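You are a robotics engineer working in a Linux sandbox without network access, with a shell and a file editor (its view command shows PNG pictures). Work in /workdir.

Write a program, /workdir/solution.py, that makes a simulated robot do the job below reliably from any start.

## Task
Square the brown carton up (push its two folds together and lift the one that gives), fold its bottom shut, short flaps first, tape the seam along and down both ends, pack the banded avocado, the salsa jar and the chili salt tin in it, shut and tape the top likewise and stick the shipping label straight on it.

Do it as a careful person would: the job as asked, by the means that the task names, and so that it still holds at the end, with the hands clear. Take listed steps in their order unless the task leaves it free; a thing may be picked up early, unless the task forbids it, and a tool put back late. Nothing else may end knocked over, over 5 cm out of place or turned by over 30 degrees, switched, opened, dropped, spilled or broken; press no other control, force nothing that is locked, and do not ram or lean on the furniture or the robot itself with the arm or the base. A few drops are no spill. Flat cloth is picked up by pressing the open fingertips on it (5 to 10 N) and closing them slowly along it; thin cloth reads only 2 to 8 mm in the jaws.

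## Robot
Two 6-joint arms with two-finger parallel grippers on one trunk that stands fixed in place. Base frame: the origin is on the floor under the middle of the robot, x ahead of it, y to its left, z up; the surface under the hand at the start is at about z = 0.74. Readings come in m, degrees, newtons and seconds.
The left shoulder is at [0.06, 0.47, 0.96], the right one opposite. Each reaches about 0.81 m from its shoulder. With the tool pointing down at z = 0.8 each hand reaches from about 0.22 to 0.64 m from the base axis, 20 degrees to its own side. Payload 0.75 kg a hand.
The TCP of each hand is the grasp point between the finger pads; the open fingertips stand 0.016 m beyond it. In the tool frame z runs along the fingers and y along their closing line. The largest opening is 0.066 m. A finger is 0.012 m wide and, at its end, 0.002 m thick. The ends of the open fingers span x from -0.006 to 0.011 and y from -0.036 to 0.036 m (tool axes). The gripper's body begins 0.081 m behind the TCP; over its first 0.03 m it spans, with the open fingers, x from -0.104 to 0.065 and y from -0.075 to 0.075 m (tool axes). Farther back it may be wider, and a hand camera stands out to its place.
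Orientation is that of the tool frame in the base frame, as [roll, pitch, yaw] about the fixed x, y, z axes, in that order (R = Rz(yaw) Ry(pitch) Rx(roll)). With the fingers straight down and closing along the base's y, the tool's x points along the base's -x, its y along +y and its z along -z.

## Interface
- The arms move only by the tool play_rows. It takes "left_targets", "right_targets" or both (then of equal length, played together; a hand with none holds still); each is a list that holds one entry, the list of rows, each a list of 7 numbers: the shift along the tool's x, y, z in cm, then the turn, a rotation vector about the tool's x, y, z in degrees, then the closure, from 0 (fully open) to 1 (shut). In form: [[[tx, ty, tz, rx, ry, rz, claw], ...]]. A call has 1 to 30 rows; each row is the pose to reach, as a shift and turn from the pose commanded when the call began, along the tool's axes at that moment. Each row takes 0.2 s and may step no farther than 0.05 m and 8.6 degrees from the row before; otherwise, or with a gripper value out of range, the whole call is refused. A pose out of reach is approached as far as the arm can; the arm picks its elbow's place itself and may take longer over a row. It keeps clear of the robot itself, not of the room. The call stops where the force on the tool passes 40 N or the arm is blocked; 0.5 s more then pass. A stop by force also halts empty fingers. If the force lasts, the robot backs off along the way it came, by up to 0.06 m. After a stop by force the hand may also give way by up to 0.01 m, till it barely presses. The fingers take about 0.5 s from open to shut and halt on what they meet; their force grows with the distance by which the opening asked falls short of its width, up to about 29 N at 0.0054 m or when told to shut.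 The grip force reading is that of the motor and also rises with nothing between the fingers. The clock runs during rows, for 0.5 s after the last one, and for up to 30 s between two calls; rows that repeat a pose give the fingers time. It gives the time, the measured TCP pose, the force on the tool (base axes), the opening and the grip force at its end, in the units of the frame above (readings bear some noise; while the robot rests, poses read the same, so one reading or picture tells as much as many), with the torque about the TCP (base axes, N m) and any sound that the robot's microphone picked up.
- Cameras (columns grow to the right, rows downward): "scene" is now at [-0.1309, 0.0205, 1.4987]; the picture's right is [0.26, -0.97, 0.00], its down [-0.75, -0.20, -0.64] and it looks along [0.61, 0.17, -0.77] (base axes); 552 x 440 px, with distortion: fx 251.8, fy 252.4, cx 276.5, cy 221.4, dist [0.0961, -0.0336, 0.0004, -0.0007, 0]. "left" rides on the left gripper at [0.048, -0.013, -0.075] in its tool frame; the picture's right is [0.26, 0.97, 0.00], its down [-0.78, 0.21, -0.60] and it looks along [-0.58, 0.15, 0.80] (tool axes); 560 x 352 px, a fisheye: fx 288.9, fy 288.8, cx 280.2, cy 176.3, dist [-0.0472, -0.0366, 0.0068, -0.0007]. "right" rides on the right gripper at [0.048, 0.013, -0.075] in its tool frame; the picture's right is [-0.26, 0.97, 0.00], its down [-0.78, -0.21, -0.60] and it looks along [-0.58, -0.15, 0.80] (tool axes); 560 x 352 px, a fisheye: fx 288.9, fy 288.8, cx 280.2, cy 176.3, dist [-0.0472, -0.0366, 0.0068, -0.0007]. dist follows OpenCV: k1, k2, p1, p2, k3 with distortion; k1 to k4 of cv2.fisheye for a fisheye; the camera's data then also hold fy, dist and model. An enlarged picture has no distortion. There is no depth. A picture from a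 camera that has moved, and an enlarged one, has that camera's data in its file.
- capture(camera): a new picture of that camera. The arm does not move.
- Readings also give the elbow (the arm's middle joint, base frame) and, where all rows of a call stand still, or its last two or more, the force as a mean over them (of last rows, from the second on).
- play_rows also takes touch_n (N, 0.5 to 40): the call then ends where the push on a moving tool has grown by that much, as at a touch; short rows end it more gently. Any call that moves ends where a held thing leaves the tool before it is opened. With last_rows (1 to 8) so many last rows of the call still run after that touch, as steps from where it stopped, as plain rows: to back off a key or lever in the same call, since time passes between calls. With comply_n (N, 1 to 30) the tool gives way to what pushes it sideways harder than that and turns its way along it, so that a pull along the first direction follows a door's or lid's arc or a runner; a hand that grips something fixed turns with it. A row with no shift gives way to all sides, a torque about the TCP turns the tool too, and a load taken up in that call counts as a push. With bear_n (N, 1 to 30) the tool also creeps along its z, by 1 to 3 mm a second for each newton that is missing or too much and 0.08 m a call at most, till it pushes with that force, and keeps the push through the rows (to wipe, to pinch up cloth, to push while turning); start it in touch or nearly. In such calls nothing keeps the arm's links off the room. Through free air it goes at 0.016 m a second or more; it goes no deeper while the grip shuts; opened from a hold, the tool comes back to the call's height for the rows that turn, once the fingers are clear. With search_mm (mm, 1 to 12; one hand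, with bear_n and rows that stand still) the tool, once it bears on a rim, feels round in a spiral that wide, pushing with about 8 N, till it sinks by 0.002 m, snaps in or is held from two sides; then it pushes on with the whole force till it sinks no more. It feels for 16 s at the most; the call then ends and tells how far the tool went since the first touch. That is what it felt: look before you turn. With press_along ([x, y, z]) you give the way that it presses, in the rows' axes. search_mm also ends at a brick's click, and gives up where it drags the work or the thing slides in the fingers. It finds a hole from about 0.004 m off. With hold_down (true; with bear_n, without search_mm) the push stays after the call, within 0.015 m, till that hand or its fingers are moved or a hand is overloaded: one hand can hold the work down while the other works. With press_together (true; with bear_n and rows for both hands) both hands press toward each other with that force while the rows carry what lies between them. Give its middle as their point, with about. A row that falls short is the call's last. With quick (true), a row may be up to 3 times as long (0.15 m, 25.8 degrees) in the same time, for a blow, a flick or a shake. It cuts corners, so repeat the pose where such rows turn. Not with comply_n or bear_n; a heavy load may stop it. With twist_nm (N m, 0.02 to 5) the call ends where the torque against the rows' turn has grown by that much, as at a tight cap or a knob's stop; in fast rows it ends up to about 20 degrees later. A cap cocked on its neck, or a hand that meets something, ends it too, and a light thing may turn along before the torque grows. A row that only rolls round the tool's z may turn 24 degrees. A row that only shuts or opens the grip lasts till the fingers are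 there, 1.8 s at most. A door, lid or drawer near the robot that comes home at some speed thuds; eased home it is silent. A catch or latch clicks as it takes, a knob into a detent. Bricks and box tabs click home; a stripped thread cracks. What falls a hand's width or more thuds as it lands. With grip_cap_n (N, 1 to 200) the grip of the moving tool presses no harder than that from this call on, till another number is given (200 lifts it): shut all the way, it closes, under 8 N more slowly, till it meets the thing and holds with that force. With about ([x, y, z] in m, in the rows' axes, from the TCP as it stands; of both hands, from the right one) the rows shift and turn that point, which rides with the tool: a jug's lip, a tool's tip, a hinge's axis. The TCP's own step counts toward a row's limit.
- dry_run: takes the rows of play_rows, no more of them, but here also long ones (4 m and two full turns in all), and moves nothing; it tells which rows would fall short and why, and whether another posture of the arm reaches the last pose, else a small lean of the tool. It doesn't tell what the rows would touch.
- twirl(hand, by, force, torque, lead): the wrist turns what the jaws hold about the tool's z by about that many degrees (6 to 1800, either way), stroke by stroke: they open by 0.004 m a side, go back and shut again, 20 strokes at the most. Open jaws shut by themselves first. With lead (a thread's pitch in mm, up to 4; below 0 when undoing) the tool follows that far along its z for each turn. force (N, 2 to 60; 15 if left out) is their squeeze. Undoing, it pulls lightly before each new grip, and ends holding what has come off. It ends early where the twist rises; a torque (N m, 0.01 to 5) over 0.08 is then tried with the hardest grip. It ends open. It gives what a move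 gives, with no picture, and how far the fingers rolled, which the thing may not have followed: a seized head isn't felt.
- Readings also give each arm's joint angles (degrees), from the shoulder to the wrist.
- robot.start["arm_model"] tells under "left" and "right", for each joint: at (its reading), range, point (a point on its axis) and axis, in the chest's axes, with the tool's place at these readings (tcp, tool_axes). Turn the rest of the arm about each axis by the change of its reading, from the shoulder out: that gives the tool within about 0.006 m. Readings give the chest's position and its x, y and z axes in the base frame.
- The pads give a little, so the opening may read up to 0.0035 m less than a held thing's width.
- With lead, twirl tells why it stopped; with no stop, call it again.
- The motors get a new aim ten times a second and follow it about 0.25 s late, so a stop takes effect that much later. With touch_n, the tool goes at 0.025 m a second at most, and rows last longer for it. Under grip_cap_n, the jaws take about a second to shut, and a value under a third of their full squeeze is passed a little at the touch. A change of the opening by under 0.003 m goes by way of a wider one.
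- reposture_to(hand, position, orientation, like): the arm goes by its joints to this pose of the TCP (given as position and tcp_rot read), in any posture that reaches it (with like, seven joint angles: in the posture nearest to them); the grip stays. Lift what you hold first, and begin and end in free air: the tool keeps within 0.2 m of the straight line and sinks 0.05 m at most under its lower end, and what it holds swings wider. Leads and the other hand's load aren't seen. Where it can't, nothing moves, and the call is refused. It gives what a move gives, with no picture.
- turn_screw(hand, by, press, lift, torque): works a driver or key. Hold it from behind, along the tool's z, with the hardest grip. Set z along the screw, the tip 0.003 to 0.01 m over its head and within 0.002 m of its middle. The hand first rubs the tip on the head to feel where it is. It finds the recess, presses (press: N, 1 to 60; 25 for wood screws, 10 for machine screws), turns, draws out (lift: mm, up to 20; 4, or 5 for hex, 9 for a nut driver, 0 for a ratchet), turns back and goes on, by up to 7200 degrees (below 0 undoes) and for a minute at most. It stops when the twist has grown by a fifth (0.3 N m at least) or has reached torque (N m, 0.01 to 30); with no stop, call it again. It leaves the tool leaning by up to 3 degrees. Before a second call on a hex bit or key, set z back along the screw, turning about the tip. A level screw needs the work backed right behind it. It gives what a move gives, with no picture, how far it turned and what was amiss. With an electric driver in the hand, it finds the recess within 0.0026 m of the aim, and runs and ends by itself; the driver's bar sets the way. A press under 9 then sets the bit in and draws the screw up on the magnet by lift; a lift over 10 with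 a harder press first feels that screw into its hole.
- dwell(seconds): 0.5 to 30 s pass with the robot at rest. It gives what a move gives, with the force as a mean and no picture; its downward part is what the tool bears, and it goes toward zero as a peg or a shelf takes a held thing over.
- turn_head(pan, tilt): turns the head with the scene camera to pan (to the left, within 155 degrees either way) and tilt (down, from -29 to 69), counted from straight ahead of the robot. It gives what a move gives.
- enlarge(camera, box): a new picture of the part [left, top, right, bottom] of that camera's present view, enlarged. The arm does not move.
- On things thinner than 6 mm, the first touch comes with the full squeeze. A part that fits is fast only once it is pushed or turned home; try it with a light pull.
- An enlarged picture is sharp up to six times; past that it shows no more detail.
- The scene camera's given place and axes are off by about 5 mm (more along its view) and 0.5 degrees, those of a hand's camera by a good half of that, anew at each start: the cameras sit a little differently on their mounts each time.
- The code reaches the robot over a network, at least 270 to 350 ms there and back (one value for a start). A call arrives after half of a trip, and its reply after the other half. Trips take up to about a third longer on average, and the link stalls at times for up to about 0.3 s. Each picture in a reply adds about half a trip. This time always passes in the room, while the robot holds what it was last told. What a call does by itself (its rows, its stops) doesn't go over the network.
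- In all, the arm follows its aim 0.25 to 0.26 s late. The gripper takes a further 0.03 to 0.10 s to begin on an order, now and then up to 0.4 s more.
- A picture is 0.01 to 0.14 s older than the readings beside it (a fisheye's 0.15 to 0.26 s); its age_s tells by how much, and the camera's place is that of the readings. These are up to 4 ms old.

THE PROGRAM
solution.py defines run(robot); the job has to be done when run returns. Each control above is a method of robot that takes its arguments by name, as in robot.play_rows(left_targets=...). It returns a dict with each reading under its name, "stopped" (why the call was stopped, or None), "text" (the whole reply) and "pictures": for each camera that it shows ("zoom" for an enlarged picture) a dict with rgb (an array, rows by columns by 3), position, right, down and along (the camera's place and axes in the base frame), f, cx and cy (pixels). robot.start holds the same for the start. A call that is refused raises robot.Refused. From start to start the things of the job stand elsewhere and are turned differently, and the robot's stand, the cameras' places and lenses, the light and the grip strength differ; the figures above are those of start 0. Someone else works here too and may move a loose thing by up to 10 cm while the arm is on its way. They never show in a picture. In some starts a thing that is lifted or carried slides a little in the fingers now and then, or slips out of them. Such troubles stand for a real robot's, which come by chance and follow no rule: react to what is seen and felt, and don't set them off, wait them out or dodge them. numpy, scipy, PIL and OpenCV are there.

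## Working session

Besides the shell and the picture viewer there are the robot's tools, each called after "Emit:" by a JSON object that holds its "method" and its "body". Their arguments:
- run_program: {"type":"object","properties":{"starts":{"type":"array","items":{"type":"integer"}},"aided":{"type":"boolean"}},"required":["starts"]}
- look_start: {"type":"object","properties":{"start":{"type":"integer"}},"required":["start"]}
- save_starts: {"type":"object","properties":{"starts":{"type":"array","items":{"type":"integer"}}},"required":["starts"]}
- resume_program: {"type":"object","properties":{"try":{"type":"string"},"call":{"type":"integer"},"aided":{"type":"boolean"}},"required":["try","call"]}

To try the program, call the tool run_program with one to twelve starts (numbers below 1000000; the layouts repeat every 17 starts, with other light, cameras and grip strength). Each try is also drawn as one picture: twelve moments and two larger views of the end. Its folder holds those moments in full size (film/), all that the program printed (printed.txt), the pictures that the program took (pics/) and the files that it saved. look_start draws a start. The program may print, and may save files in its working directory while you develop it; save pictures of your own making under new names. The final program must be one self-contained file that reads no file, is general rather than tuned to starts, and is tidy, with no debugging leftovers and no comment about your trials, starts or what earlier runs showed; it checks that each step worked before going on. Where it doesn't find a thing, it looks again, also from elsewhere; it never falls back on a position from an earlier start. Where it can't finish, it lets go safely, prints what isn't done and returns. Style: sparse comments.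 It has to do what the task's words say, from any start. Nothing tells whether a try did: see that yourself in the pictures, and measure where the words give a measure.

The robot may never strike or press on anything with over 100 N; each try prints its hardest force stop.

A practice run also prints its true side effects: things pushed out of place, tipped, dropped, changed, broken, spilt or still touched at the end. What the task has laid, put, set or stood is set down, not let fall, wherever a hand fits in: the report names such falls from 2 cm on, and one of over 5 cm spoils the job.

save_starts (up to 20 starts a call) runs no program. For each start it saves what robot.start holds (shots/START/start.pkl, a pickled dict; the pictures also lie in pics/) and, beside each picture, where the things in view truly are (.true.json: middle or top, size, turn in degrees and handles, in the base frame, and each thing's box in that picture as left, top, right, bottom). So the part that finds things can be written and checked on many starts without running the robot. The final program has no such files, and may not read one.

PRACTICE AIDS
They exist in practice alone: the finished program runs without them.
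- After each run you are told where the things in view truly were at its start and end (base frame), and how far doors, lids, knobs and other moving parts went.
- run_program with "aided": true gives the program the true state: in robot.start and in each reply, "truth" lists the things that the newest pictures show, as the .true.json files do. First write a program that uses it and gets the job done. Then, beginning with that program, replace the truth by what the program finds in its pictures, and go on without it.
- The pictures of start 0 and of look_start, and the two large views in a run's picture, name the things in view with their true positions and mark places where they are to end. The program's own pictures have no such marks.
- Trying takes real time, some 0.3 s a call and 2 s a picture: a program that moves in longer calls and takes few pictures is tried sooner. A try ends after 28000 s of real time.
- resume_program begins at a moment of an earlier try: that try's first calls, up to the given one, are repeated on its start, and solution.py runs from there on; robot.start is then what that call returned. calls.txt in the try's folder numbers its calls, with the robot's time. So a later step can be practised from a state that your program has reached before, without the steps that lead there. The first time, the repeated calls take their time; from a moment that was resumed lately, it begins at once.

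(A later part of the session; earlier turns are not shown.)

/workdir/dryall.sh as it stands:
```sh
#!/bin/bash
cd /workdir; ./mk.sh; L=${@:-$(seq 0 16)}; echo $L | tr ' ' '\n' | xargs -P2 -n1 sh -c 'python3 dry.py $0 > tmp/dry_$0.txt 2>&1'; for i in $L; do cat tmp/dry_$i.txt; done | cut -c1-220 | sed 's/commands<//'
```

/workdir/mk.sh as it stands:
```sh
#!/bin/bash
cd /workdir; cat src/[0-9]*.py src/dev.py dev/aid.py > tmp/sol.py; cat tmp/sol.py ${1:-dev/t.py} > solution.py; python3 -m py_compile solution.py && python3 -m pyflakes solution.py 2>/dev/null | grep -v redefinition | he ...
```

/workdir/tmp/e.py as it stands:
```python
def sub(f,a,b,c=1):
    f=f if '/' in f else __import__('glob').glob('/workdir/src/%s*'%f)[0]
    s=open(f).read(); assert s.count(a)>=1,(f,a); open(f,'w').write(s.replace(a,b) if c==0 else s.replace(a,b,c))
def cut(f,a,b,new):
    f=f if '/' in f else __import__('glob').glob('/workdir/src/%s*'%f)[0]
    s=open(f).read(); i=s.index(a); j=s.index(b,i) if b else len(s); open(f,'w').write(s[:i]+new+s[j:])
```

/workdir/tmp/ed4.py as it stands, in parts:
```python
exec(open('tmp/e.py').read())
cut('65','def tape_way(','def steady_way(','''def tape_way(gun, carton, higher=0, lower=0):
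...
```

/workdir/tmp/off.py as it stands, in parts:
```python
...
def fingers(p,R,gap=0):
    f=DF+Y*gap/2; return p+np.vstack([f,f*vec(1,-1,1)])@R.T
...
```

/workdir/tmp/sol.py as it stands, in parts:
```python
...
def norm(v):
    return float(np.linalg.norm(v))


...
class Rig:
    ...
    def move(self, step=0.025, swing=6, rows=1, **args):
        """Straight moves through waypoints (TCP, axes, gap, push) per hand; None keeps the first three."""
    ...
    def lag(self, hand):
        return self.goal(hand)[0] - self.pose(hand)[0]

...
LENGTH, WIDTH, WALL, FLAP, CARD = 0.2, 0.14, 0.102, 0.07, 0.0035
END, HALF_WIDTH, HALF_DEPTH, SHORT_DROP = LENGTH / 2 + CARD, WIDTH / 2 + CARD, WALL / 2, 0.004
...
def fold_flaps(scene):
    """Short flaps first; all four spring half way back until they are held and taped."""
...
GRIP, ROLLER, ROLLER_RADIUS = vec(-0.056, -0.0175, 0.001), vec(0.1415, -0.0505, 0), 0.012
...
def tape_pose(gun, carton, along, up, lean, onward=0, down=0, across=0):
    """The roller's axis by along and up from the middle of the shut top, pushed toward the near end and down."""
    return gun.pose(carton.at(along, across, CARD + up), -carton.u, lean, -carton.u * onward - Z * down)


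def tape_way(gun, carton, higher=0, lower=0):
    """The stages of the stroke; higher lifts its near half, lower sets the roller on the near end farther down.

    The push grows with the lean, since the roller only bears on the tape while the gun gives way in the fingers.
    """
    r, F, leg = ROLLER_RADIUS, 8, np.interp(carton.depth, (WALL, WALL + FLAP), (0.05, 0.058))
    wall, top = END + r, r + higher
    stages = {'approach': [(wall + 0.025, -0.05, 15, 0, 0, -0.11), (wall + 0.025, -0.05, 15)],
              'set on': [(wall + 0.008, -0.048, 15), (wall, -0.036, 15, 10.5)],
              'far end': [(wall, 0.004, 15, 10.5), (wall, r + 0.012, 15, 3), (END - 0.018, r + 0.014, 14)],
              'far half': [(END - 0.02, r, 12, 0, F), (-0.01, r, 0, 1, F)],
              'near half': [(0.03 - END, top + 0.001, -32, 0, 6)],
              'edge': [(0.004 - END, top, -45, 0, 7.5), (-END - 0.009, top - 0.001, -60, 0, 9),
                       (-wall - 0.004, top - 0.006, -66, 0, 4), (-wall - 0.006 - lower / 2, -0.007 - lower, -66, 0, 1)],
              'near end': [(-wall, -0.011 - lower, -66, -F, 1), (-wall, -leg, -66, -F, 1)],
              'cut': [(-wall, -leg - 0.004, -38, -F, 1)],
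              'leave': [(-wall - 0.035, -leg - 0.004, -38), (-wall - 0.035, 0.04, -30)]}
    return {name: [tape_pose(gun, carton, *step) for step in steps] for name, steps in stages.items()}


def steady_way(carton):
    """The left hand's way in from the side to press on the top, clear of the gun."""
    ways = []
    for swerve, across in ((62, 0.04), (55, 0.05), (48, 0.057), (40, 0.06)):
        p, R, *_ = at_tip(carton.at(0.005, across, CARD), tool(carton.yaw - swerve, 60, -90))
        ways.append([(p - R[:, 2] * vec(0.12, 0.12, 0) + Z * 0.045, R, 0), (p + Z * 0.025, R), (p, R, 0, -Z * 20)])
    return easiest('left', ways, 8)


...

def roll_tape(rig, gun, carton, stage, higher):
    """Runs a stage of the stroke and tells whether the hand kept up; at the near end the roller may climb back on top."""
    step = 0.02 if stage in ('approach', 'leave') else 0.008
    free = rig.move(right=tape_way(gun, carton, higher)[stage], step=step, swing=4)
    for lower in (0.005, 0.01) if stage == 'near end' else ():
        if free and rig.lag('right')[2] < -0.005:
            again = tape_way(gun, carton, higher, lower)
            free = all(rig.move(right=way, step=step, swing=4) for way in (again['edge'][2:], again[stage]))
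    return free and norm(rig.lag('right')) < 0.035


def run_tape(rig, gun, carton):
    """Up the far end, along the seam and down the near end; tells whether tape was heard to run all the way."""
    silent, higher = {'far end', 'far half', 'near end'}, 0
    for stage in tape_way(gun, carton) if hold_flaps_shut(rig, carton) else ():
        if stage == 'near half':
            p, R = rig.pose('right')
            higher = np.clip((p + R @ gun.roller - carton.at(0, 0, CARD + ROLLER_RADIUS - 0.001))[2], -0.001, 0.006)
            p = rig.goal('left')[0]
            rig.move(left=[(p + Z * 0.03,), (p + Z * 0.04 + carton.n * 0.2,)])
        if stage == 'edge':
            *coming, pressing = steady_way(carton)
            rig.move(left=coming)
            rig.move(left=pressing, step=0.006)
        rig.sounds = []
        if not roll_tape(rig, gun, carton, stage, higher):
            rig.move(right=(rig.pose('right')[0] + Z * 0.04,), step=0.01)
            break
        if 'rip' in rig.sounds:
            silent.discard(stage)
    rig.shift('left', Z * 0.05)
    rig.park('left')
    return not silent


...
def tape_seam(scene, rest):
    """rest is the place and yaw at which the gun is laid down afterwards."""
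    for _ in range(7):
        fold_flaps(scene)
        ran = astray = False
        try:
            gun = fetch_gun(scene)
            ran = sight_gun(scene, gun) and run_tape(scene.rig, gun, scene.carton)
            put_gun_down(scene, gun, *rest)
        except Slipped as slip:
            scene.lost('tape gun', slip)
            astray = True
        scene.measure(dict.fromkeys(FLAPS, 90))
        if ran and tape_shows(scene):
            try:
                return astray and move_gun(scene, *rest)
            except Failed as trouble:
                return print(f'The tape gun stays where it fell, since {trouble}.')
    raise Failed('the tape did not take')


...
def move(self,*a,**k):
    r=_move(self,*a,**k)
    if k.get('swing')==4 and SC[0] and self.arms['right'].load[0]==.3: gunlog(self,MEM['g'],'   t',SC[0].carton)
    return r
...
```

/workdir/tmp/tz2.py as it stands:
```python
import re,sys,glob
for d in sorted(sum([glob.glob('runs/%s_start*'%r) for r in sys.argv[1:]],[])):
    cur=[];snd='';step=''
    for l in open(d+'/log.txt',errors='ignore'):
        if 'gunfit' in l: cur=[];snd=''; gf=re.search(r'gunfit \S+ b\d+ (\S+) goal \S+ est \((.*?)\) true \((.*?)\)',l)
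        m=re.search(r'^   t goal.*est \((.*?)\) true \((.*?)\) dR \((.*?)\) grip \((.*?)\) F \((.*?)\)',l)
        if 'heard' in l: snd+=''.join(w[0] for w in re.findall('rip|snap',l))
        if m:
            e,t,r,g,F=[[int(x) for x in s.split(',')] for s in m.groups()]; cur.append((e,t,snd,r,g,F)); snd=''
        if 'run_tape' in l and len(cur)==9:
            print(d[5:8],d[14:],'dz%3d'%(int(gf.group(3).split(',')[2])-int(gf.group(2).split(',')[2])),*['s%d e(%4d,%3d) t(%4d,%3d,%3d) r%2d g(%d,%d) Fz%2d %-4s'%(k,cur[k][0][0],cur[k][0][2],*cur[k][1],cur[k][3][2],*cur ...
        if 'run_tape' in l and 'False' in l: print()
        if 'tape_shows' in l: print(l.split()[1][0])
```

```bash
cd /workdir; python3 tmp/tz2.py 083 084 085 087 088 2>&1 | cut -c1-220 | head -70; ls runs | tail -30
```

```text
083 76 dz  0 s3 e( -11, 11) t( -13, -5, 10) r-1 g(-56,-18) Fz 8 rrrr s4 e( -73,  4) t( -58, -2, 10) r 4 g(-55,-18) Fz-3 rr   s5 e(-122,-12) t(-121, -2,-12) r 0 g(-55,-18) Fz-2 r    T T
083 76 dz  0 s3 e( -13, 10) t( -17,  0, 10) r-1 g(-54,-18) Fz 6 rrr  s4 e( -76,  4) t( -62, -5, 10) r 4 g(-53,-17) Fz-1 rr   s5 e(-123, -9) t(-123,  3,-11) r 0 g(-53,-17) Fz-1 rr   T T
083 78 dz  0 s3 e( -13, 11) t( -16, -6, 10) r-1 g(-53,-16) Fz 8 rrr  s4 e( -73,  5) t( -68, -4,  9) r 2 g(-51,-17) Fz-2 rrr  s5 e(-123,-12) t(-125, -1, -9) r 0 g(-49,-18) Fz 0 rr   T T
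083 79 dz -1 s3 e( -11, 13) t(  -9, -1, 10) r 1 g(-49,-18) Fz 8 rrr  s4 e( -73,  6) t( -61,  1, 10) r 2 g(-49,-21) Fz-1 rr   s5 e(-123,-13) t(-117,  2, -8) r 1 g(-49,-21) Fz 0 rr   T T
083 79 dz -1 s3 e( -12, 12) t( -12,  1, 10) r 0 g(-52,-16) Fz 5 rrr  s4 e( -74,  5) t( -64,  2,  9) r 2 g(-52,-21) Fz-1 rr   s5 e(-124,-10) t(-119,  6, -4) r 1 g(-51,-21) Fz-2 rr   T T
083 81 dz  2 s3 e( -12, 10) t(  -8, -5, 10) r 1 g(-52,-19) Fz 7 rrr  s4 e( -72,  5) t( -62, -5, 10) r 2 g(-54,-22) Fz-1 rrr  s5 e(-123,-13) t(-119, -3, -9) r 0 g(-54,-20) Fz-1 rr   T T
083 81 dz  4 s3 e( -12,  9) t(  -9, -1, 10) r 0 g(-53,-18) Fz 3 rrr  s4 e( -71,  6) t( -66, -4,  9) r 1 g(-54,-21) Fz 0 rrr  s5 e(-122,-11) t(-119, -1, -8) r 0 g(-55,-20) Fz-2 rr   T T
083 82 dz  1 s3 e( -12,  9) t( -18,  1,  9) r-1 g(-55,-14) Fz 6 rrr  s4 e( -68, 11) t( -72, -6, 10) r 0 g(-54,-13) Fz 2 rrr  s5 e(-122,-11) t(-126, -6,-16) r 0 g(-53,-13) Fz-1 r    T T
083 82 dz  1 s3 e( -12, 10) t( -18,  0, 10) r-1 g(-54,-15) Fz 6 rrrr s4 e( -68, 11) t( -68, -3,  9) r 1 g(-54,-13) Fz 2 rrr  s5 e(-124,-12) t(-129, -2,-18) r-1 g(-52,-13) Fz 0 rr   T T
083 84 dz -3 s3 e( -11, 12) t( -14, -3, 10) r-1 g(-56,-18) Fz 9 rrr  s4 e( -72,  6) t( -62, -7,  9) r 4 g(-55,-15) Fz 1 rrr  s5 e(-121,-12) t(-123, -4,-15) r 0 g(-54,-15) Fz-1 rr   T T
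083 84 dz -2 s3 e( -11, 12) t( -17, -6, 10) r-2 g(-58,-18) Fz 7 rrrr s4 e( -72,  7) t( -62,-11,  9) r 3 g(-57,-14) Fz 0 rr   s5 e(-123,-10) t(-124, -7,-14) r 0 g(-55,-15) Fz-2 rr   T T
083 85 dz -5 s3 e(  -9, 15) t( -19, -1, 10) r-3 g(-57,-18) Fz12 rrrr s4 e( -75,  5) t( -57, -2, 10) r 6 g(-54,-13) Fz-2 rr   s5 e(-122,-10) t(-121,  2,-13) r 0 g(-52,-14) Fz-1 r    T T
083 85 dz -6 s3 e( -11, 15) t( -19, -1, 10) r-2 g(-60,-17) Fz 9 rrr  s4 e( -73,  5) t( -56, -6, 10) r 6 g(-56,-13) Fz-1 rr   s5 e(-123,-11) t(-123, -3,-15) r 0 g(-55,-13) Fz-1 r    T F
083 85 dz -6 s3 e( -10, 17) t( -29,  0,  9) r-6 g(-60,-18) Fz10 rrrr s4 e( -70,  8) t( -51, -8, 10) r 6 g(-55,-14) Fz 0 rr   s5 e(-125,-12) t(-120, -3,-16) r 1 g(-54,-13) Fz-2 rr   T F
083 85 dz -6 s3 e( -11, 15) t( -20,  1, 10) r-3 g(-56,-18) Fz 8 rrrr s4 e( -73,  6) t( -55, -6, 10) r 6 g(-53,-13) Fz-1 r    s5 e(-123,-10) t(-122,  1,-13) r 0 g(-51,-14) Fz-1 r    T T
083 86 dz -1 s3 e(  -9, 11) t( -14,-12, 10) r-1 g(-58,-15) Fz 9 rrrr s4 e( -71,  7) t( -65,-13,  9) r 3 g(-56,-12) Fz-2 rr   s5 e(-122,-11) t(-124,-12,-14) r 0 g(-56,-13) Fz-1 rr   T T
083 86 dz  0 s3 e( -11, 11) t( -17,-11, 10) r-1 g(-58,-16) Fz 6 rrr  s4 e( -71,  7) t( -63,-14,  9) r 4 g(-57,-12) Fz 0 rr   s5 e(-122,-10) t(-123,-14,-12) r 1 g(-57,-13) Fz-2 rr   T T
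083 87 dz -4 s3 e( -11, 15) t( -12, -3, 10) r-1 g(-55,-21) Fz 8 rrrr s4 e( -76,  8) t( -59, -6, 10) r 4 g(-56,-18) Fz-2 rr   s5 e(-123, -8) t(-117, -2, -9) r 1 g(-55,-17) Fz-1 r    T T
083 88 dz -1 s3 e( -11, 10) t( -19, -7, 10) r-2 g(-60,-16) Fz 7 rrr  s4 e( -72,  6) t( -61,-13, 10) r 5 g(-59,-11) Fz-2 rrr  s5 e(-123,-11) t(-126,-10,-22) r-2 g(-61,-12) Fz 0 rr   T T
083 88 dz  1 s3 e( -12,  9) t( -15, -6, 10) r-1 g(-60,-17) Fz 5 rrrr s4 e( -72,  6) t( -62,-16,  9) r 4 g(-62,-12) Fz 0 rrr  s5 e(-124,-11) t(-129,-12,-21) r-1 g(-62,-12) Fz-2      F 
083 88 dz  1 s3 e( -12,  9) t( -17, -8,  9) r-1 g(-60,-16) Fz 7 rrrr s4 e( -72,  6) t( -61,-16, 10) r 5 g(-61,-11) Fz 0 rr   s5 e(-123,-11) t(-127,-14,-20) r-1 g(-61,-13) Fz-1 r    T T
083 89 dz  0 s3 e(  -9, 12) t(  -4,  4, 10) r 0 g(-57,-22) Fz10 rrrr s4 e( -75,  1) t( -53, -1, 10) r 4 g(-59,-25) Fz-4 rr   s5 e(-122,-12) t(-112,  1, -6) r 1 g(-61,-24) Fz 0 r    T T
083 89 dz -1 s3 e(  -9, 13) t(  -5, -6, 10) r 0 g(-52,-22) Fz 7 rrr  s4 e( -75,  2) t( -51, -3, 10) r 5 g(-54,-25) Fz-2 rr   s5 e(-122,-10) t(-112,  0, -4) r 1 g(-54,-23) Fz-2      T T
083 90 dz -1 s3 e( -11, 12) t( -14,  0, 10) r-1 g(-55,-18) Fz 8 rrrr s4 e( -76,  5) t( -63, -2, 10) r 4 g(-54,-18) Fz-2 rr   s5 e(-122,-11) t(-121,  1,-10) r 0 g(-53,-19) Fz 0 r    T T
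083 90 dz -1 s3 e( -11, 13) t( -14, -4, 10) r-1 g(-56,-18) Fz 7 rrr  s4 e( -74,  5) t( -63, -5,  9) r 3 g(-55,-18) Fz 0 rr   s5 e(-123,-11) t(-120, -2, -8) r 1 g(-54,-18) Fz-2 r    T T
084 100 dz  1 s3 e( -12, 10) t( -18,  0, 10) r-2 g(-53,-19) Fz 7 rrr  s4 e( -72,  6) t( -62, -5, 10) r 3 g(-54,-18) Fz-2 rrr  s5 e(-122,-11) t(-122, -2,-15) r-1 g(-54,-17) Fz-2 rr   T T
084 100 dz -1 s3 e( -11, 11) t( -18,  1, 10) r-2 g(-54,-18) Fz 6 rrrr s4 e( -72,  6) t( -60, -7,  9) r 3 g(-53,-17) Fz 0 rr   s5 e(-123,-11) t(-122, -1,-15) r-1 g(-53,-18) Fz-1 rr   T T
084 101 dz -4 s3 e( -10, 13) t( -16, -9, 10) r-2 g(-58,-18) Fz10 rrr  s4 e( -75,  5) t( -60, -8, 10) r 5 g(-55,-14) Fz-1 rr   s5 e(-122,-12) t(-121, -6,-15) r 0 g(-55,-14) Fz-1 r    T F
084 101 dz -4 s3 e( -10, 14) t( -16, -9, 10) r-2 g(-56,-17) Fz10 rrrr s4 e( -73,  7) t( -59, -8, 10) r 5 g(-54,-14) Fz-1 rrr  s5 e(-121,-13) t(-121, -7,-17) r-1 g(-53,-15) Fz-1 r    T T
084 101 dz -3 s3 e( -11, 12) t( -19, -9, 10) r-2 g(-58,-18) Fz 7 rrr  s4 e( -73,  5) t( -59,-11, 10) r 5 g(-56,-14) Fz-2 rrr  s5 e(-122,-11) t(-124, -9,-17) r-1 g(-56,-15) Fz-2 r    T T
084 102 dz -3 s3 e( -10, 14) t( -17, -3, 10) r-1 g(-56,-15) Fz10 rrr  s4 e( -74,  7) t( -64, -5, 10) r 4 g(-53,-13) Fz-2 rr   s5 e(-121,-12) t(-124, -5,-14) r 0 g(-51,-14) Fz 0 rr   T T
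084 102 dz -3 s3 e( -11, 14) t( -16,  1, 10) r-1 g(-56,-15) Fz 7 rrr  s4 e( -74,  7) t( -63, -5, 10) r 4 g(-54,-13) Fz 0 rr   s5 e(-123,-10) t(-124,  1,-12) r 0 g(-51,-14) Fz 0 r    T T
084 91 dz  0 s3 e( -11,  9) t( -14, -6, 10) r-1 g(-56,-18) Fz 7 rrr  s4 e( -74,  5) t( -69, -9,  9) r 2 g(-56,-17) Fz-2 rrr  s5 e(-123,-13) t(-123, -6,-12) r 0 g(-56,-17) Fz-1 r    T T
084 91 dz  2 s3 e( -11,  9) t( -15, -4,  9) r-1 g(-55,-17) Fz 5 rrr  s4 e( -73,  7) t( -68, -9, 10) r 2 g(-54,-16) Fz 1 rrr  s5 e(-123,-11) t(-125, -7,-12) r-1 g(-54,-18) Fz-1 r    T T
084 92 dz  0 s3 e( -12, 10) t( -14,  0, 10) r-1 g(-55,-18) Fz 8 rrr  s4 e( -74,  6) t( -63, -8, 10) r 3 g(-55,-17) Fz-2 rr   s5 e(-122,-11) t(-121, -6,-11) r 0 g(-56,-18) Fz 0 rr   T T
084 93 dz  0 s3 e( -11, 11) t( -17, -7, 11) r-2 g(-52,-17) Fz 7 rrr  s4 e( -74,  5) t( -65, -4,  9) r 3 g(-52,-16) Fz-2 rrr  s5 e(-121,-12) t(-123,  0,-15) r-1 g(-51,-17) Fz 0 rr   T T
084 93 dz  0 s3 e( -10, 10) t( -14, -7,  9) r-1 g(-55,-17) Fz 7 rrr  s4 e( -73,  5) t( -65, -6,  9) r 3 g(-53,-16) Fz 1 rr   s5 e(-124,-10) t(-125,  1,-11) r 0 g(-53,-17) Fz 0 rr   T T
084 94 dz  4 s3 e( -13,  7) t( -14, -8, 10) r 0 g(-51,-17) Fz 6 rrr  s4 e( -72,  5) t( -69, -7, 11) r 1 g(-50,-20) Fz-2 rrr  s5 e(-122,-11) t(-123, -5, -7) r 0 g(-51,-22) Fz 0 r    T T
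084 94 dz  2 s3 e( -13,  8) t( -14, -4, 10) r 0 g(-53,-17) Fz 4 rrrr s4 e( -71,  5) t( -69, -4, 10) r 1 g(-52,-20) Fz-2 rrr  s5 e(-122,-13) t(-123, -1, -8) r 0 g(-52,-22) Fz-1 r    T T
084 95 dz -2 s3 e( -10, 12) t( -12, -1, 10) r-1 g(-54,-18) Fz 9 rrr  s4 e( -73,  5) t( -62, -2,  9) r 3 g(-53,-19) Fz-2 rr   s5 e(-123,-12) t(-120, -1, -8) r 1 g(-52,-19) Fz 0 r    T T
084 95 dz -3 s3 e(  -9, 14) t( -14, -6, 11) r-2 g(-57,-18) Fz 9 rrr  s4 e( -75,  6) t( -60, -9, 10) r 4 g(-56,-19) Fz-2 rr   s5 e(-121,-11) t(-116,  1, -8) r 1 g(-56,-19) Fz-1 rr   T T
084 96 dz -4 s3 e( -10, 17) t(  -8,  1, 10) r 0 g(-56,-20) Fz 8 rrr  s4 e( -76, 12) t( -64,  3, 10) r 2 g(-56,-18) Fz-4 rr   s5 e(-123, -8) t(-117,  7,-10) r 0 g(-55,-17) Fz-1 rr   T T
084 96 dz -4 s3 e( -10, 16) t( -10,  0, 10) r 0 g(-54,-19) Fz 8 rrrr s4 e( -72, 10) t( -59,  2, 10) r 3 g(-54,-19) Fz 1 rr   s5 e(-123,-11) t(-115,  5,-11) r 1 g(-54,-16) Fz-1 rr   T T
084 97 dz  1 s3 e( -10, 10) t( -15, -9,  9) r 0 g(-55,-13) Fz 7 rrr  s4 e( -74,  6) t( -64, -7, 10) r 5 g(-53,-12) Fz-2 rrr  s5 e(-121, -9) t(-124, -6,-14) r 0 g(-53,-13) Fz 0 rr   T T
084 98 dz  0 s3 e( -12, 12) t( -10,  3, 10) r-1 g(-56,-21) Fz 7 rrrr s4 e( -72,  8) t( -60, -2, 10) r 3 g(-58,-19) Fz-2 rr   s5 e(-122,-11) t(-118,  3,-12) r 0 g(-58,-18) Fz 0 rr   T T
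084 98 dz -1 s3 e( -11, 12) t(  -9,  1, 10) r-1 g(-54,-21) Fz 6 rrr  s4 e( -69,  8) t( -58, -2, 10) r 2 g(-55,-19) Fz 1 rrr  s5 e(-123,-11) t(-118,  2,-13) r 0 g(-56,-16) Fz-1 rr   T T
084 99 dz  3 s3 e( -11,  9) t( -15, -1, 10) r 0 g(-53,-13) Fz 4 rrr  s4 e( -74,  9) t( -79, -6, 10) r 0 g(-51,-14) Fz-3 rrr  s5 e(-121, -6) t(-127, -5, -8) r-1 g(-50,-17) Fz 0 r    T T
087 101 dz -4 s3 e(  -9, 12) t( -13, -6, 10) r-2 g(-58,-18) Fz10 rrr  s4 e( -75,  5) t( -59,-10, 10) r 5 g(-57,-15) Fz-3 rr   s5 e(-122,-12) t(-121, -3,-14) r 0 g(-56,-15) Fz 0 rr   T T
087 105 dz  3 s3 e( -11,  8) t( -18, -7,  9) r-1 g(-60,-15) Fz 6 rrr  s4 e( -73,  6) t( -64,-12,  9) r 5 g(-61,-10) Fz-3 rrr  s5 e(-123,-12) t(-128,-14,-23) r-2 g(-62,-11) Fz-1 rr   T T
087 107 dz -5 s3 e( -10, 12) t( -17, -6, 10) r-3 g(-54,-20) Fz 9 rrr  s4 e( -77,  3) t( -60, -4, 10) r 5 g(-52,-19) Fz-4 rr   s5 e(-122,-10) t(-118,  0, -7) r 1 g(-52,-19) Fz 1      T F
087 107 dz -5 s3 e( -11, 13) t( -16, -4, 10) r-2 g(-54,-19) Fz 9 rrr  s4 e( -76,  5) t( -59, -4, 10) r 5 g(-53,-19) Fz-4 rr   s5 e(-122,-10) t(-118,  0, -7) r 0 g(-52,-20) Fz 0      T F
087 107 dz -4 s3 e( -11, 13) t( -14, -7, 10) r-2 g(-53,-20) Fz 9 rrrr s4 e( -78,  3) t( -60, -5, 10) r 5 g(-52,-18) Fz-4 rr   s5 e(-123,-10) t(-119, -2, -6) r 1 g(-51,-20) Fz-1      T F
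087 107 dz -3 s3 e( -11, 14) t( -16, -6, 10) r-2 g(-53,-19) Fz10 rrr  s4 e( -75,  5) t( -58, -3, 10) r 4 g(-52,-19) Fz-4 rr   s5 e(-122,-10) t(-118,  2, -8) r 1 g(-52,-19) Fz 0      T T
087 112 dz -1 s3 e( -10, 11) t( -16, -6, 10) r-1 g(-55,-16) Fz10 rrr  s4 e( -76,  4) t( -64, -7, 10) r 4 g(-52,-17) Fz-3 rr   s5 e(-123,-11) t(-122, -1, -8) r 1 g(-52,-18) Fz-1 r    T T
087 85 dz -5 s3 e( -11, 15) t( -20,  1, 10) r-2 g(-59,-17) Fz 9 rrr  s4 e( -76,  8) t( -63, -5, 10) r 5 g(-56,-14) Fz-4 rr   s5 e(-123, -9) t(-123, -3,-14) r 0 g(-54,-14) Fz-1 r    T T
087 89 dz -1 s3 e(  -9, 13) t(  -2,  2, 10) r 1 g(-52,-22) Fz11 rrr  s4 e( -77,  3) t( -55, -2, 10) r 4 g(-54,-26) Fz-5 rr   s5 e(-122,-10) t(-111,  4, -3) r 1 g(-55,-24) Fz-1 r    T T
087 99 dz  5 s3 e( -13,  6) t( -18, -4, 11) r 0 g(-53,-13) Fz 4 rrr  s4 e( -75,  8) t( -79,-10, 10) r 0 g(-53,-15) Fz-2 rrr  s5 e(-122, -8) t(-129, -3,-11) r-1 g(-52,-17) Fz-1 r    T T
088 107 dz -6 s3 e( -10, 14) t( -18, -1, 10) r-3 g(-53,-19) Fz10 rrr  s4 e( -78,  7) t( -64, -9,  9) r 3 g(-52,-19) Fz-5 rr   s5 e(-123, -9) t(-119, -2, -6) r 0 g(-50,-19) Fz-1 rr   T T
088 107 dz  0 s3 e( -11, 11) t( -10, -1, 10) r-1 g(-57,-20) Fz 8 rrrr s4 e( -75,  5) t( -64, -6, 10) r 3 g(-56,-19) Fz-5 rr   s5 e(-122,-12) t(-121, -4, -7) r 1 g(-55,-20) Fz-1 rr   T 088 107 dz -2 s3 e( -10, 14) t( -11,

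086_start106
086_start107
086_start108
086_start109
086_start110
086_start111
086_start112
086_start113
086_start114
087_start101
087_start105
087_start107
087_start112
087_start85
087_start88
087_start89
087_start99
088_start107
089_start115
089_start116
089_start117
089_start118
089_start119
089_start120
089_start121
089_start122
089_start123
089_start124
089_start125
089_start126
```

```bash
cd /workdir; cat > tmp/ed1.py <<'EOF'
exec(open('tmp/e.py').read())
cut('65','def tape_way(','def steady_way','''def tape_way(gun, carton, higher=0, wider=0):
    """The stages of the stroke; higher lifts its near half, wider takes the roller farther round the near edge.

    The push grows with the lean, since the roller only bears on the tape while the gun gives way in the fingers.
    """
    r, F, leg = ROLLER_RADIUS, 8, np.interp(carton.depth, (WALL, WALL + FLAP), (0.05, 0.058))
    wall, top, near = END + r, r + higher, -END - r - min(wider, 0) / 2
    stages = {'approach': [(wall + 0.025, -0.05, 15, 0, 0, -0.11), (wall + 0.025, -0.05, 15)],
              'set on': [(wall + 0.008, -0.048, 15), (wall, -0.036, 15, 10.5)],
              'far end': [(wall, 0.004, 15, 10.5), (wall, r + 0.012, 15, 3), (END - 0.018, r + 0.014, 14)],
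              'far half': [(END - 0.02, r, 12, 0, F), (-0.01, r, 0, 1, F)],
              'near half': [(0.03 - END, top + 0.001, -32, 0, 6)],
              'edge': [(near + 0.016, top, -45, 0, 7.5), (near + 0.003, top - 0.001, -60, 0, 9),
                       (near - 0.004, top - 0.006, -66, 0, 4), (-wall - 0.006 - wider / 2, -0.007 - wider, -66, 0, 1)],
              'near end': [(near, -0.01 - wider, -66, -F, 1)] * 2 + [(near, -leg, -66, -F, 1)],
              'cut': [(near, -leg - 0.004, -38, -F, 1)],
              'leave': [(-wall - 0.035, -leg - 0.004, -38), (-wall - 0.035, 0.04, -30)]}
    return {name: [tape_pose(gun, carton, *step) for step in steps] for name, steps in stages.items()}


''')
cut('65','def roll_tape(','def run_tape','''def roll_tape(rig, gun, carton, stage, higher, wider):
    """Runs a stage of the stroke and tells whether the hand kept up; at the near end the roller may climb back on top."""
    step = 0.02 if stage in ('approach', 'leave') else 0.008
    free = rig.move(right=tape_way(gun, carton, higher, wider)[stage], step=step, swing=4)
    for more in (0.005, 0.01, 0.015) if stage == 'near end' else ():
        if free and rig.lag('right')[2] < -0.005:
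            again = tape_way(gun, carton, higher, wider + more)
            free = all(rig.move(right=way, step=step, swing=4) for way in (again['edge'][2:], again[stage]))
    return free and norm(rig.lag('right')) < 0.035


''')
sub('65','def run_tape(rig, gun, carton):','def run_tape(rig, gun, carton, wider):')
sub('65','roll_tape(rig, gun, carton, stage, higher):\n            rig','roll_tape(rig, gun, carton, stage, higher, wider):\n            rig')
sub('65','''    for _ in range(7):
        fold_flaps(scene)''','''    for wider in (0, -0.005, -0.01, 0, -0.007, -0.014, 0.004):
        fold_flaps(scene)''')
sub('65','run_tape(scene.rig, gun, scene.carton)','run_tape(scene.rig, gun, scene.carton, wider)')
EOF
python3 tmp/ed1.py; grep -n "tape_way\|roll_tape\|run_tape" src/*.py dev/*.py dryall.sh tmp/dry*.py 2>/dev/null| grep -v "^src/65"; ./mk.sh
```

```text
dev/aid.py:22:for n in('run_tape','tape_shows','pick_up','lower','sight_gun','open_flat'): after(None,n,lambda r,*a,n=n:log('  '+n,r))
dev/t3.py:2:_tw=tape_way
dev/t3.py:3:def tape_way(gun, carton, higher=0, lower=0):
dev/t3.py:9:_rt=roll_tape
dev/t3.py:10:def roll_tape(rig,gun,carton,stage,higher):
dev/t3.py:12:        way=tape_way(gun,carton,higher)[stage]; a=(*rig.goal('right'),0,rig.arms['right'].push)
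dev/t3.py:25:        sight_gun(sc,gun); run_tape(sc.rig,gun,sc.carton)
```

Emit:
{"method": "run_program", "body": {"starts": [126,88,89,105], "aided": true}}

```text
start 126: the program ran to its end; ended at 740 s after 327 calls; force stops 1, the hardest at 47 N; side effects: none; picture: runs/090_start126/film.png
truly, at the start (base frame, m): banded avocado middle [0.385, 0.098, 0.772], turned 105.0 degrees; brown carton inside top [0.443, -0.178, 0.813], turned -89.0 degrees; salsa jar middle [0.331, 0.03, 0.778], turned 105.0 degrees; chili salt tin middle [0.308, 0.117, 0.761], turned 105.0 degrees; shipping label middle [0.552, 0.011, 0.815], turned -75.0 degrees; goods tray middle [0.352, 0.082, 0.746], turned 105.0 degrees; brown carton left bottom flap middle [0.405, -0.148, 0.748], turned to 0.0 degrees (shut 90.0, open 0.0); brown carton front bottom flap middle [0.401, -0.178, 0.742], turned to 0.0 degrees (shut 90.0, open 0.0); brown carton back bottom flap middle [0.403, -0.318, 0.751], turned to 0.0 degrees (shut 90.0, open 0.0); brown carton left wall middle [0.487, -0.147, 0.748], turned to 2.0 degrees (shut 90.0, open 0.0); brown carton back wall middle [0.489, -0.317, 0.751], turned to 178.0 degrees (shut 90.0, open 0.0); label feeder middle [0.577, 0.018, 0.777], turned -75.0 degrees; brown carton left top flap middle [0.57, -0.146, 0.748], turned to 0.0 degrees (shut 90.0, open 0.0); brown carton front top flap middle [0.574, -0.176, 0.742], turned to 0.0 degrees (shut 90.0, open 0.0); brown carton back top flap middle [0.575, -0.316, 0.751], turned to 0.0 degrees (shut 90.0, open 0.0)
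truly, at the end (base frame, m): brown carton middle [0.498, -0.256, 0.792], turned -105.0 degrees; banded avocado middle [0.385, 0.098, 0.772], turned 105.0 degrees; brown carton inside top [0.428, -0.238, 0.748], turned -105.0 degrees; salsa jar middle [0.331, 0.03, 0.778], turned 105.0 degrees; chili salt tin middle [0.308, 0.117, 0.761], turned 105.0 degrees; shipping label middle [0.552, 0.011, 0.815], turned -75.0 degrees; brown carton right top flap middle [0.405, -0.328, 0.874], turned to 15.5 degrees (shut 90.0, open 0.0); brown carton back top flap middle [0.359, -0.222, 0.879], turned to 1.0 degrees (shut 90.0, open 0.0); brown carton right wall middle [0.402, -0.337, 0.792], turned to 89.2 degrees (shut 90.0, open 0.0); brown carton front top flap middle [0.498, -0.256, 0.879], turned to -1.2 degrees (shut 90.0, open 0.0); brown carton back wall middle [0.358, -0.221, 0.792], turned to 90.8 degrees (shut 90.0, open 0.0); brown carton right bottom flap middle [0.411, -0.303, 0.745], turned to 89.7 degrees (shut 90.0, open 0.0); red tape gun middle [0.443, -0.645, 0.769], turned 5.0 degrees; linen caddy middle [0.537, 0.52, 0.764], turned -90.0 degrees; brown carton left top flap middle [0.453, -0.14, 0.875], turned to 0.0 degrees (shut 90.0, open 0.0); caddy knob middle [0.395, 0.737, 0.761], turned -90.0 degrees
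truly, parts that move: brown carton left bottom flap turns from 90 (shut) to 0 (open) degrees: 0 at the start, 0 to 114.9 on the way, 89.7 at the end; brown carton front bottom flap turns from 90 (shut) to 0 (open) degrees: 0 at the start, -1.5 to 90.3 on the way, 90.1 at the end; brown carton back bottom flap turns from 90 (shut) to 0 (open) degrees: 0 at the start, -13.6 to 90.4 on the way, 90.1 at the end; brown carton left wall turns from 90 (shut) to 0 (open) degrees: 2 at the start, 2 to 133.7 on the way, 89.2 at the end; brown carton back wall turns from 90 (shut) to 0 (open) degrees: 178 at the start, 46.3 to 178 on the way, 90.8 at the end; brown carton left top flap turns from 90 (shut) to 0 (open) degrees: 0 at the start, 0 to 0 on the way, 0 at the end; brown carton front top flap turns from 90 (shut) to 0 (open) degrees: 0 at the start, -1.8 to 7.1 on the way, -1.2 at the end; brown carton back top flap turns from 90 (shut) to 0 (open) degrees: 0 at the start, -9.4 to 4 on the way, 1 at the end

start 88: the program ran to its end; ended at 745 s after 327 calls; force stops 1, the hardest at 40 N; side effects: none; picture: runs/090_start88/film.png
truly, at the start (base frame, m): brown carton middle [0.421, -0.008, 0.742], turned -86.0 degrees; banded avocado middle [0.43, 0.184, 0.772], turned -7.0 degrees; brown carton inside top [0.376, -0.012, 0.813], turned -86.0 degrees; salsa jar middle [0.386, 0.259, 0.778], turned -7.0 degrees; chili salt tin middle [0.475, 0.249, 0.761], turned -7.0 degrees; shipping label middle [0.614, 0.235, 0.815], turned -94.0 degrees; brown carton left bottom flap middle [0.336, 0.016, 0.748], turned to 0.0 degrees (shut 90.0, open 0.0); brown carton front bottom flap middle [0.335, -0.015, 0.742], turned to 0.0 degrees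 (shut 90.0, open 0.0); brown carton left wall middle [0.419, 0.022, 0.748], turned to 2.0 degrees (shut 90.0, open 0.0); brown carton back bottom flap middle [0.345, -0.154, 0.751], turned to 0.0 degrees (shut 90.0, open 0.0); brown carton back wall middle [0.431, -0.148, 0.751], turned to 178.0 degrees (shut 90.0, open 0.0); brown carton left top flap middle [0.501, 0.028, 0.748], turned to 0.0 degrees (shut 90.0, open 0.0); brown carton front top flap middle [0.507, -0.002, 0.742], turned to 0.0 degrees (shut 90.0, open 0.0); brown carton back top flap middle [0.517, -0.141, 0.751], turned to 0.0 degrees (shut 90.0, open 0.0); goods tray middle [0.427, 0.22, 0.746], turned -7.0 degrees; label feeder middle [0.64, 0.233, 0.777], turned -94.0 degrees
truly, at the end (base frame, m): brown carton middle [0.512, -0.322, 0.792], turned -118.0 degrees; banded avocado middle [0.43, 0.184, 0.772], turned -7.0 degrees; brown carton inside top [0.449, -0.288, 0.748], turned -118.0 degrees; salsa jar middle [0.386, 0.259, 0.778], turned -7.0 degrees; chili salt tin middle [0.475, 0.249, 0.761], turned -7.0 degrees; shipping label middle [0.614, 0.235, 0.815], turned -94.0 degrees; brown carton right top flap middle [0.404, -0.372, 0.874], turned to 12.1 degrees (shut 90.0, open 0.0); brown carton back top flap middle [0.384, -0.256, 0.879], turned to -0.8 degrees (shut 90.0, open 0.0); brown carton right wall middle [0.4, -0.378, 0.792], turned to 88.9 degrees (shut 90.0, open 0.0); brown carton front top flap middle [0.513, -0.322, 0.879], turned to -0.8 degrees (shut 90.0, open 0.0); red tape gun middle [0.436, -0.578, 0.769], turned 4.0 degrees; brown carton back wall middle [0.385, -0.256, 0.792], turned to 91.1 degrees (shut 90.0, open 0.0); brown carton right bottom flap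 middle [0.417, -0.347, 0.745], turned to 89.7 degrees (shut 90.0, open 0.0); brown carton left top flap middle [0.497, -0.199, 0.875], turned to -0.0 degrees (shut 90.0, open 0.0); brown carton back bottom flap middle [0.416, -0.273, 0.742], turned to 90.0 degrees (shut 90.0, open 0.0); brown carton front bottom flap middle [0.481, -0.305, 0.742], turned to 90.0 degrees (shut 90.0, open 0.0)
truly, parts that move: brown carton left bottom flap turns from 90 (shut) to 0 (open) degrees: 0 at the start, 0 to 116.4 on the way, 89.7 at the end; brown carton front bottom flap turns from 90 (shut) to 0 (open) degrees: 0 at the start, -2.2 to 90.3 on the way, 90 at the end; brown carton left wall turns from 90 (shut) to 0 (open) degrees: 2 at the start, 2 to 126.9 on the way, 88.9 at the end; brown carton back bottom flap turns from 90 (shut) to 0 (open) degrees: 0 at the start, -14.2 to 90.4 on the way, 90 at the end; brown carton back wall turns from 90 (shut) to 0 (open) degrees: 178 at the start, 53.1 to 178 on the way, 91.1 at the end; brown carton left top flap turns from 90 (shut) to 0 (open) degrees: 0 at the start, 0 to 0 on the way, -0 at the end; brown carton front top flap turns from 90 (shut) to 0 (open) degrees: 0 at the start, -1 to 4.6 on the way, -0.8 at the end; brown carton back top flap turns from 90 (shut) to 0 (open) degrees: 0 at the start, -7.3 to 5.2 on the way, -0.8 at the end

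start 89: the program ran to its end; ended at 1397 s after 601 calls; force stops 0; side effects: none; picture: runs/090_start89/film.png
truly, at the start (base frame, m): brown carton middle [0.421, -0.201, 0.742], turned -65.0 degrees; banded avocado middle [0.355, 0.155, 0.772], turned -94.0 degrees; brown carton inside top [0.38, -0.22, 0.813], turned -65.0 degrees; salsa jar middle [0.429, 0.202, 0.778], turned -94.0 degrees; chili salt tin middle [0.423, 0.112, 0.761], turned -94.0 degrees; shipping label middle [0.551, 0.036, 0.815], turned -82.0 degrees; goods tray middle [0.392, 0.16, 0.746], turned -94.0 degrees; brown carton back wall middle [0.48, -0.328, 0.751], turned to 178.0 degrees (shut 90.0, open 0.0); brown carton back bottom flap middle [0.401, -0.365, 0.751], turned to 0.0 degrees (shut 90.0, open 0.0); brown carton front bottom flap middle [0.343, -0.238, 0.742], turned to 0.0 degrees (shut 90.0, open 0.0); brown carton back top flap middle [0.558, -0.292, 0.751], turned to 0.0 degrees (shut 90.0, open 0.0); brown carton left bottom flap middle [0.333, -0.209, 0.748], turned to 0.0 degrees (shut 90.0, open 0.0); brown carton left wall middle [0.408, -0.174, 0.748], turned to 2.0 degrees (shut 90.0, open 0.0); brown carton front top flap middle [0.499, -0.165, 0.742], turned to 0.0 degrees (shut 90.0, open 0.0); label feeder middle [0.576, 0.039, 0.777], turned -82.0 degrees; brown carton left top flap middle [0.483, -0.14, 0.748], turned to 0.0 degrees (shut 90.0, open 0.0)
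truly, at the end (base frame, m): brown carton middle [0.43, -0.111, 0.792], turned -34.0 degrees; banded avocado middle [0.377, -0.195, 0.771], turned -108.0 degrees; brown carton inside top [0.389, -0.17, 0.748], turned -34.0 degrees; salsa jar middle [0.429, -0.153, 0.779], turned -102.0 degrees; chili salt tin middle [0.381, -0.122, 0.763], turned -73.0 degrees; shipping label middle [0.404, -0.157, 0.846], turned -124.0 degrees; red tape gun middle [0.442, -0.548, 0.769], turned 9.0 degrees; brown carton back top flap middle [0.37, -0.2, 0.843], turned to 89.8 degrees (shut 90.0, open 0.0); brown carton back wall middle [0.35, -0.23, 0.792], turned to 90.6 degrees (shut 90.0, open 0.0); brown carton right top flap middle [0.444, -0.208, 0.839], turned to 90.0 degrees (shut 90.0, open 0.0); linen caddy middle [0.537, 0.52, 0.764], turned -90.0 degrees; brown carton right wall middle [0.474, -0.228, 0.792], turned to 89.4 degrees (shut 90.0, open 0.0); brown carton left top flap middle [0.335, -0.133, 0.839], turned to 90.0 degrees (shut 90.0, open 0.0); brown carton front top flap middle [0.41, -0.14, 0.843], turned to 90.3 degrees (shut 90.0, open 0.0); caddy knob middle [0.395, 0.737, 0.761], turned -90.0 degrees; brown carton back bottom flap middle [0.37, -0.2, 0.742], turned to 90.0 degrees (shut 90.0, open 0.0)
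truly, parts that move: brown carton back wall turns from 90 (shut) to 0 (open) degrees: 178 at the start, 45.3 to 178 on the way, 90.6 at the end; brown carton back bottom flap turns from 90 (shut) to 0 (open) degrees: 0 at the start, -12.9 to 90.4 on the way, 90 at the end; brown carton front bottom flap turns from 90 (shut) to 0 (open) degrees: 0 at the start, 0 to 90.4 on the way, 90 at the end; brown carton back top flap turns from 90 (shut) to 0 (open) degrees: 0 at the start, -9 to 90.3 on the way, 89.8 at the end; brown carton left bottom flap turns from 90 (shut) to 0 (open) degrees: 0 at the start, 0 to 116.8 on the way, 89.7 at the end; brown carton left wall turns from 90 (shut) to 0 (open) degrees: 2 at the start, 2 to 134.7 on the way, 89.4 at the end; brown carton front top flap turns from 90 (shut) to 0 (open) degrees: 0 at the start, -12.7 to 90.4 on the way, 90.3 at the end; brown carton left top flap turns from 90 (shut) to 0 (open) degrees: 0 at the start, 0 to 120.9 on the way, 90 at the end

start 105: the program ran to its end; ended at 1502 s after 662 calls; force stops 0; side effects: none; picture: runs/090_start105/film.png
truly, at the start (base frame, m): brown carton middle [0.421, -0.008, 0.742], turned -86.0 degrees; banded avocado middle [0.43, 0.184, 0.772], turned -7.0 degrees; brown carton inside top [0.376, -0.012, 0.813], turned -86.0 degrees; salsa jar middle [0.386, 0.259, 0.778], turned -7.0 degrees; chili salt tin middle [0.475, 0.249, 0.761], turned -7.0 degrees; shipping label middle [0.614, 0.235, 0.815], turned -94.0 degrees; brown carton back wall middle [0.431, -0.148, 0.751], turned to 178.0 degrees (shut 90.0, open 0.0); brown carton back bottom flap middle [0.345, -0.154, 0.751], turned to 0.0 degrees (shut 90.0, open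 0.0); brown carton front bottom flap middle [0.335, -0.015, 0.742], turned to 0.0 degrees (shut 90.0, open 0.0); brown carton back top flap middle [0.517, -0.141, 0.751], turned to 0.0 degrees (shut 90.0, open 0.0); brown carton left wall middle [0.419, 0.022, 0.748], turned to 2.0 degrees (shut 90.0, open 0.0); brown carton left bottom flap middle [0.336, 0.016, 0.748], turned to 0.0 degrees (shut 90.0, open 0.0); brown carton front top flap middle [0.507, -0.002, 0.742], turned to 0.0 degrees (shut 90.0, open 0.0); brown carton left top flap middle [0.501, 0.028, 0.748], turned to 0.0 degrees (shut 90.0, open 0.0); goods tray middle [0.427, 0.22, 0.746], turned -7.0 degrees; label feeder middle [0.64, 0.233, 0.777], turned -94.0 degrees
truly, at the end (base frame, m): brown carton middle [0.419, -0.096, 0.792], turned -38.0 degrees; banded avocado middle [0.358, -0.172, 0.771], turned -104.0 degrees; salsa jar middle [0.413, -0.139, 0.779], turned 44.0 degrees; chili salt tin middle [0.372, -0.096, 0.763], turned 93.0 degrees; shipping label middle [0.396, -0.138, 0.846], turned -127.0 degrees; brown carton back top flap middle [0.354, -0.182, 0.843], turned to 89.9 degrees (shut 90.0, open 0.0); brown carton right top flap middle [0.427, -0.195, 0.839], turned to 90.0 degrees (shut 90.0, open 0.0); brown carton back wall middle [0.332, -0.21, 0.792], turned to 90.8 degrees (shut 90.0, open 0.0); red tape gun middle [0.487, -0.364, 0.769], turned 18.0 degrees; brown carton right wall middle [0.455, -0.217, 0.792], turned to 89.2 degrees (shut 90.0, open 0.0); brown carton front top flap middle [0.397, -0.124, 0.843], turned to 90.4 degrees (shut 90.0, open 0.0); brown carton left top flap middle [0.324, -0.112, 0.839], turned to 90.0 degrees (shut 90.0, open 0.0);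 goods tray middle [0.427, 0.22, 0.746], turned -6.0 degrees; brown carton back bottom flap middle [0.354, -0.182, 0.742], turned to 90.0 degrees (shut 90.0, open 0.0)
truly, parts that move: brown carton back wall turns from 90 (shut) to 0 (open) degrees: 178 at the start, 48.6 to 178 on the way, 90.8 at the end; brown carton back bottom flap turns from 90 (shut) to 0 (open) degrees: 0 at the start, -17.6 to 90.4 on the way, 90 at the end; brown carton front bottom flap turns from 90 (shut) to 0 (open) degrees: 0 at the start, -4.5 to 90.3 on the way, 90 at the end; brown carton back top flap turns from 90 (shut) to 0 (open) degrees: 0 at the start, -1.8 to 90.3 on the way, 89.9 at the end; brown carton left wall turns from 90 (shut) to 0 (open) degrees: 2 at the start, 2 to 131.4 on the way, 89.2 at the end; brown carton left bottom flap turns from 90 (shut) to 0 (open) degrees: 0 at the start, 0 to 119.6 on the way, 89.7 at the end; brown carton front top flap turns from 90 (shut) to 0 (open) degrees: 0 at the start, -16.1 to 90.4 on the way, 90.4 at the end; brown carton left top flap turns from 90 (shut) to 0 (open) degrees: 0 at the start, 0 to 117.1 on the way, 90 at the end
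```

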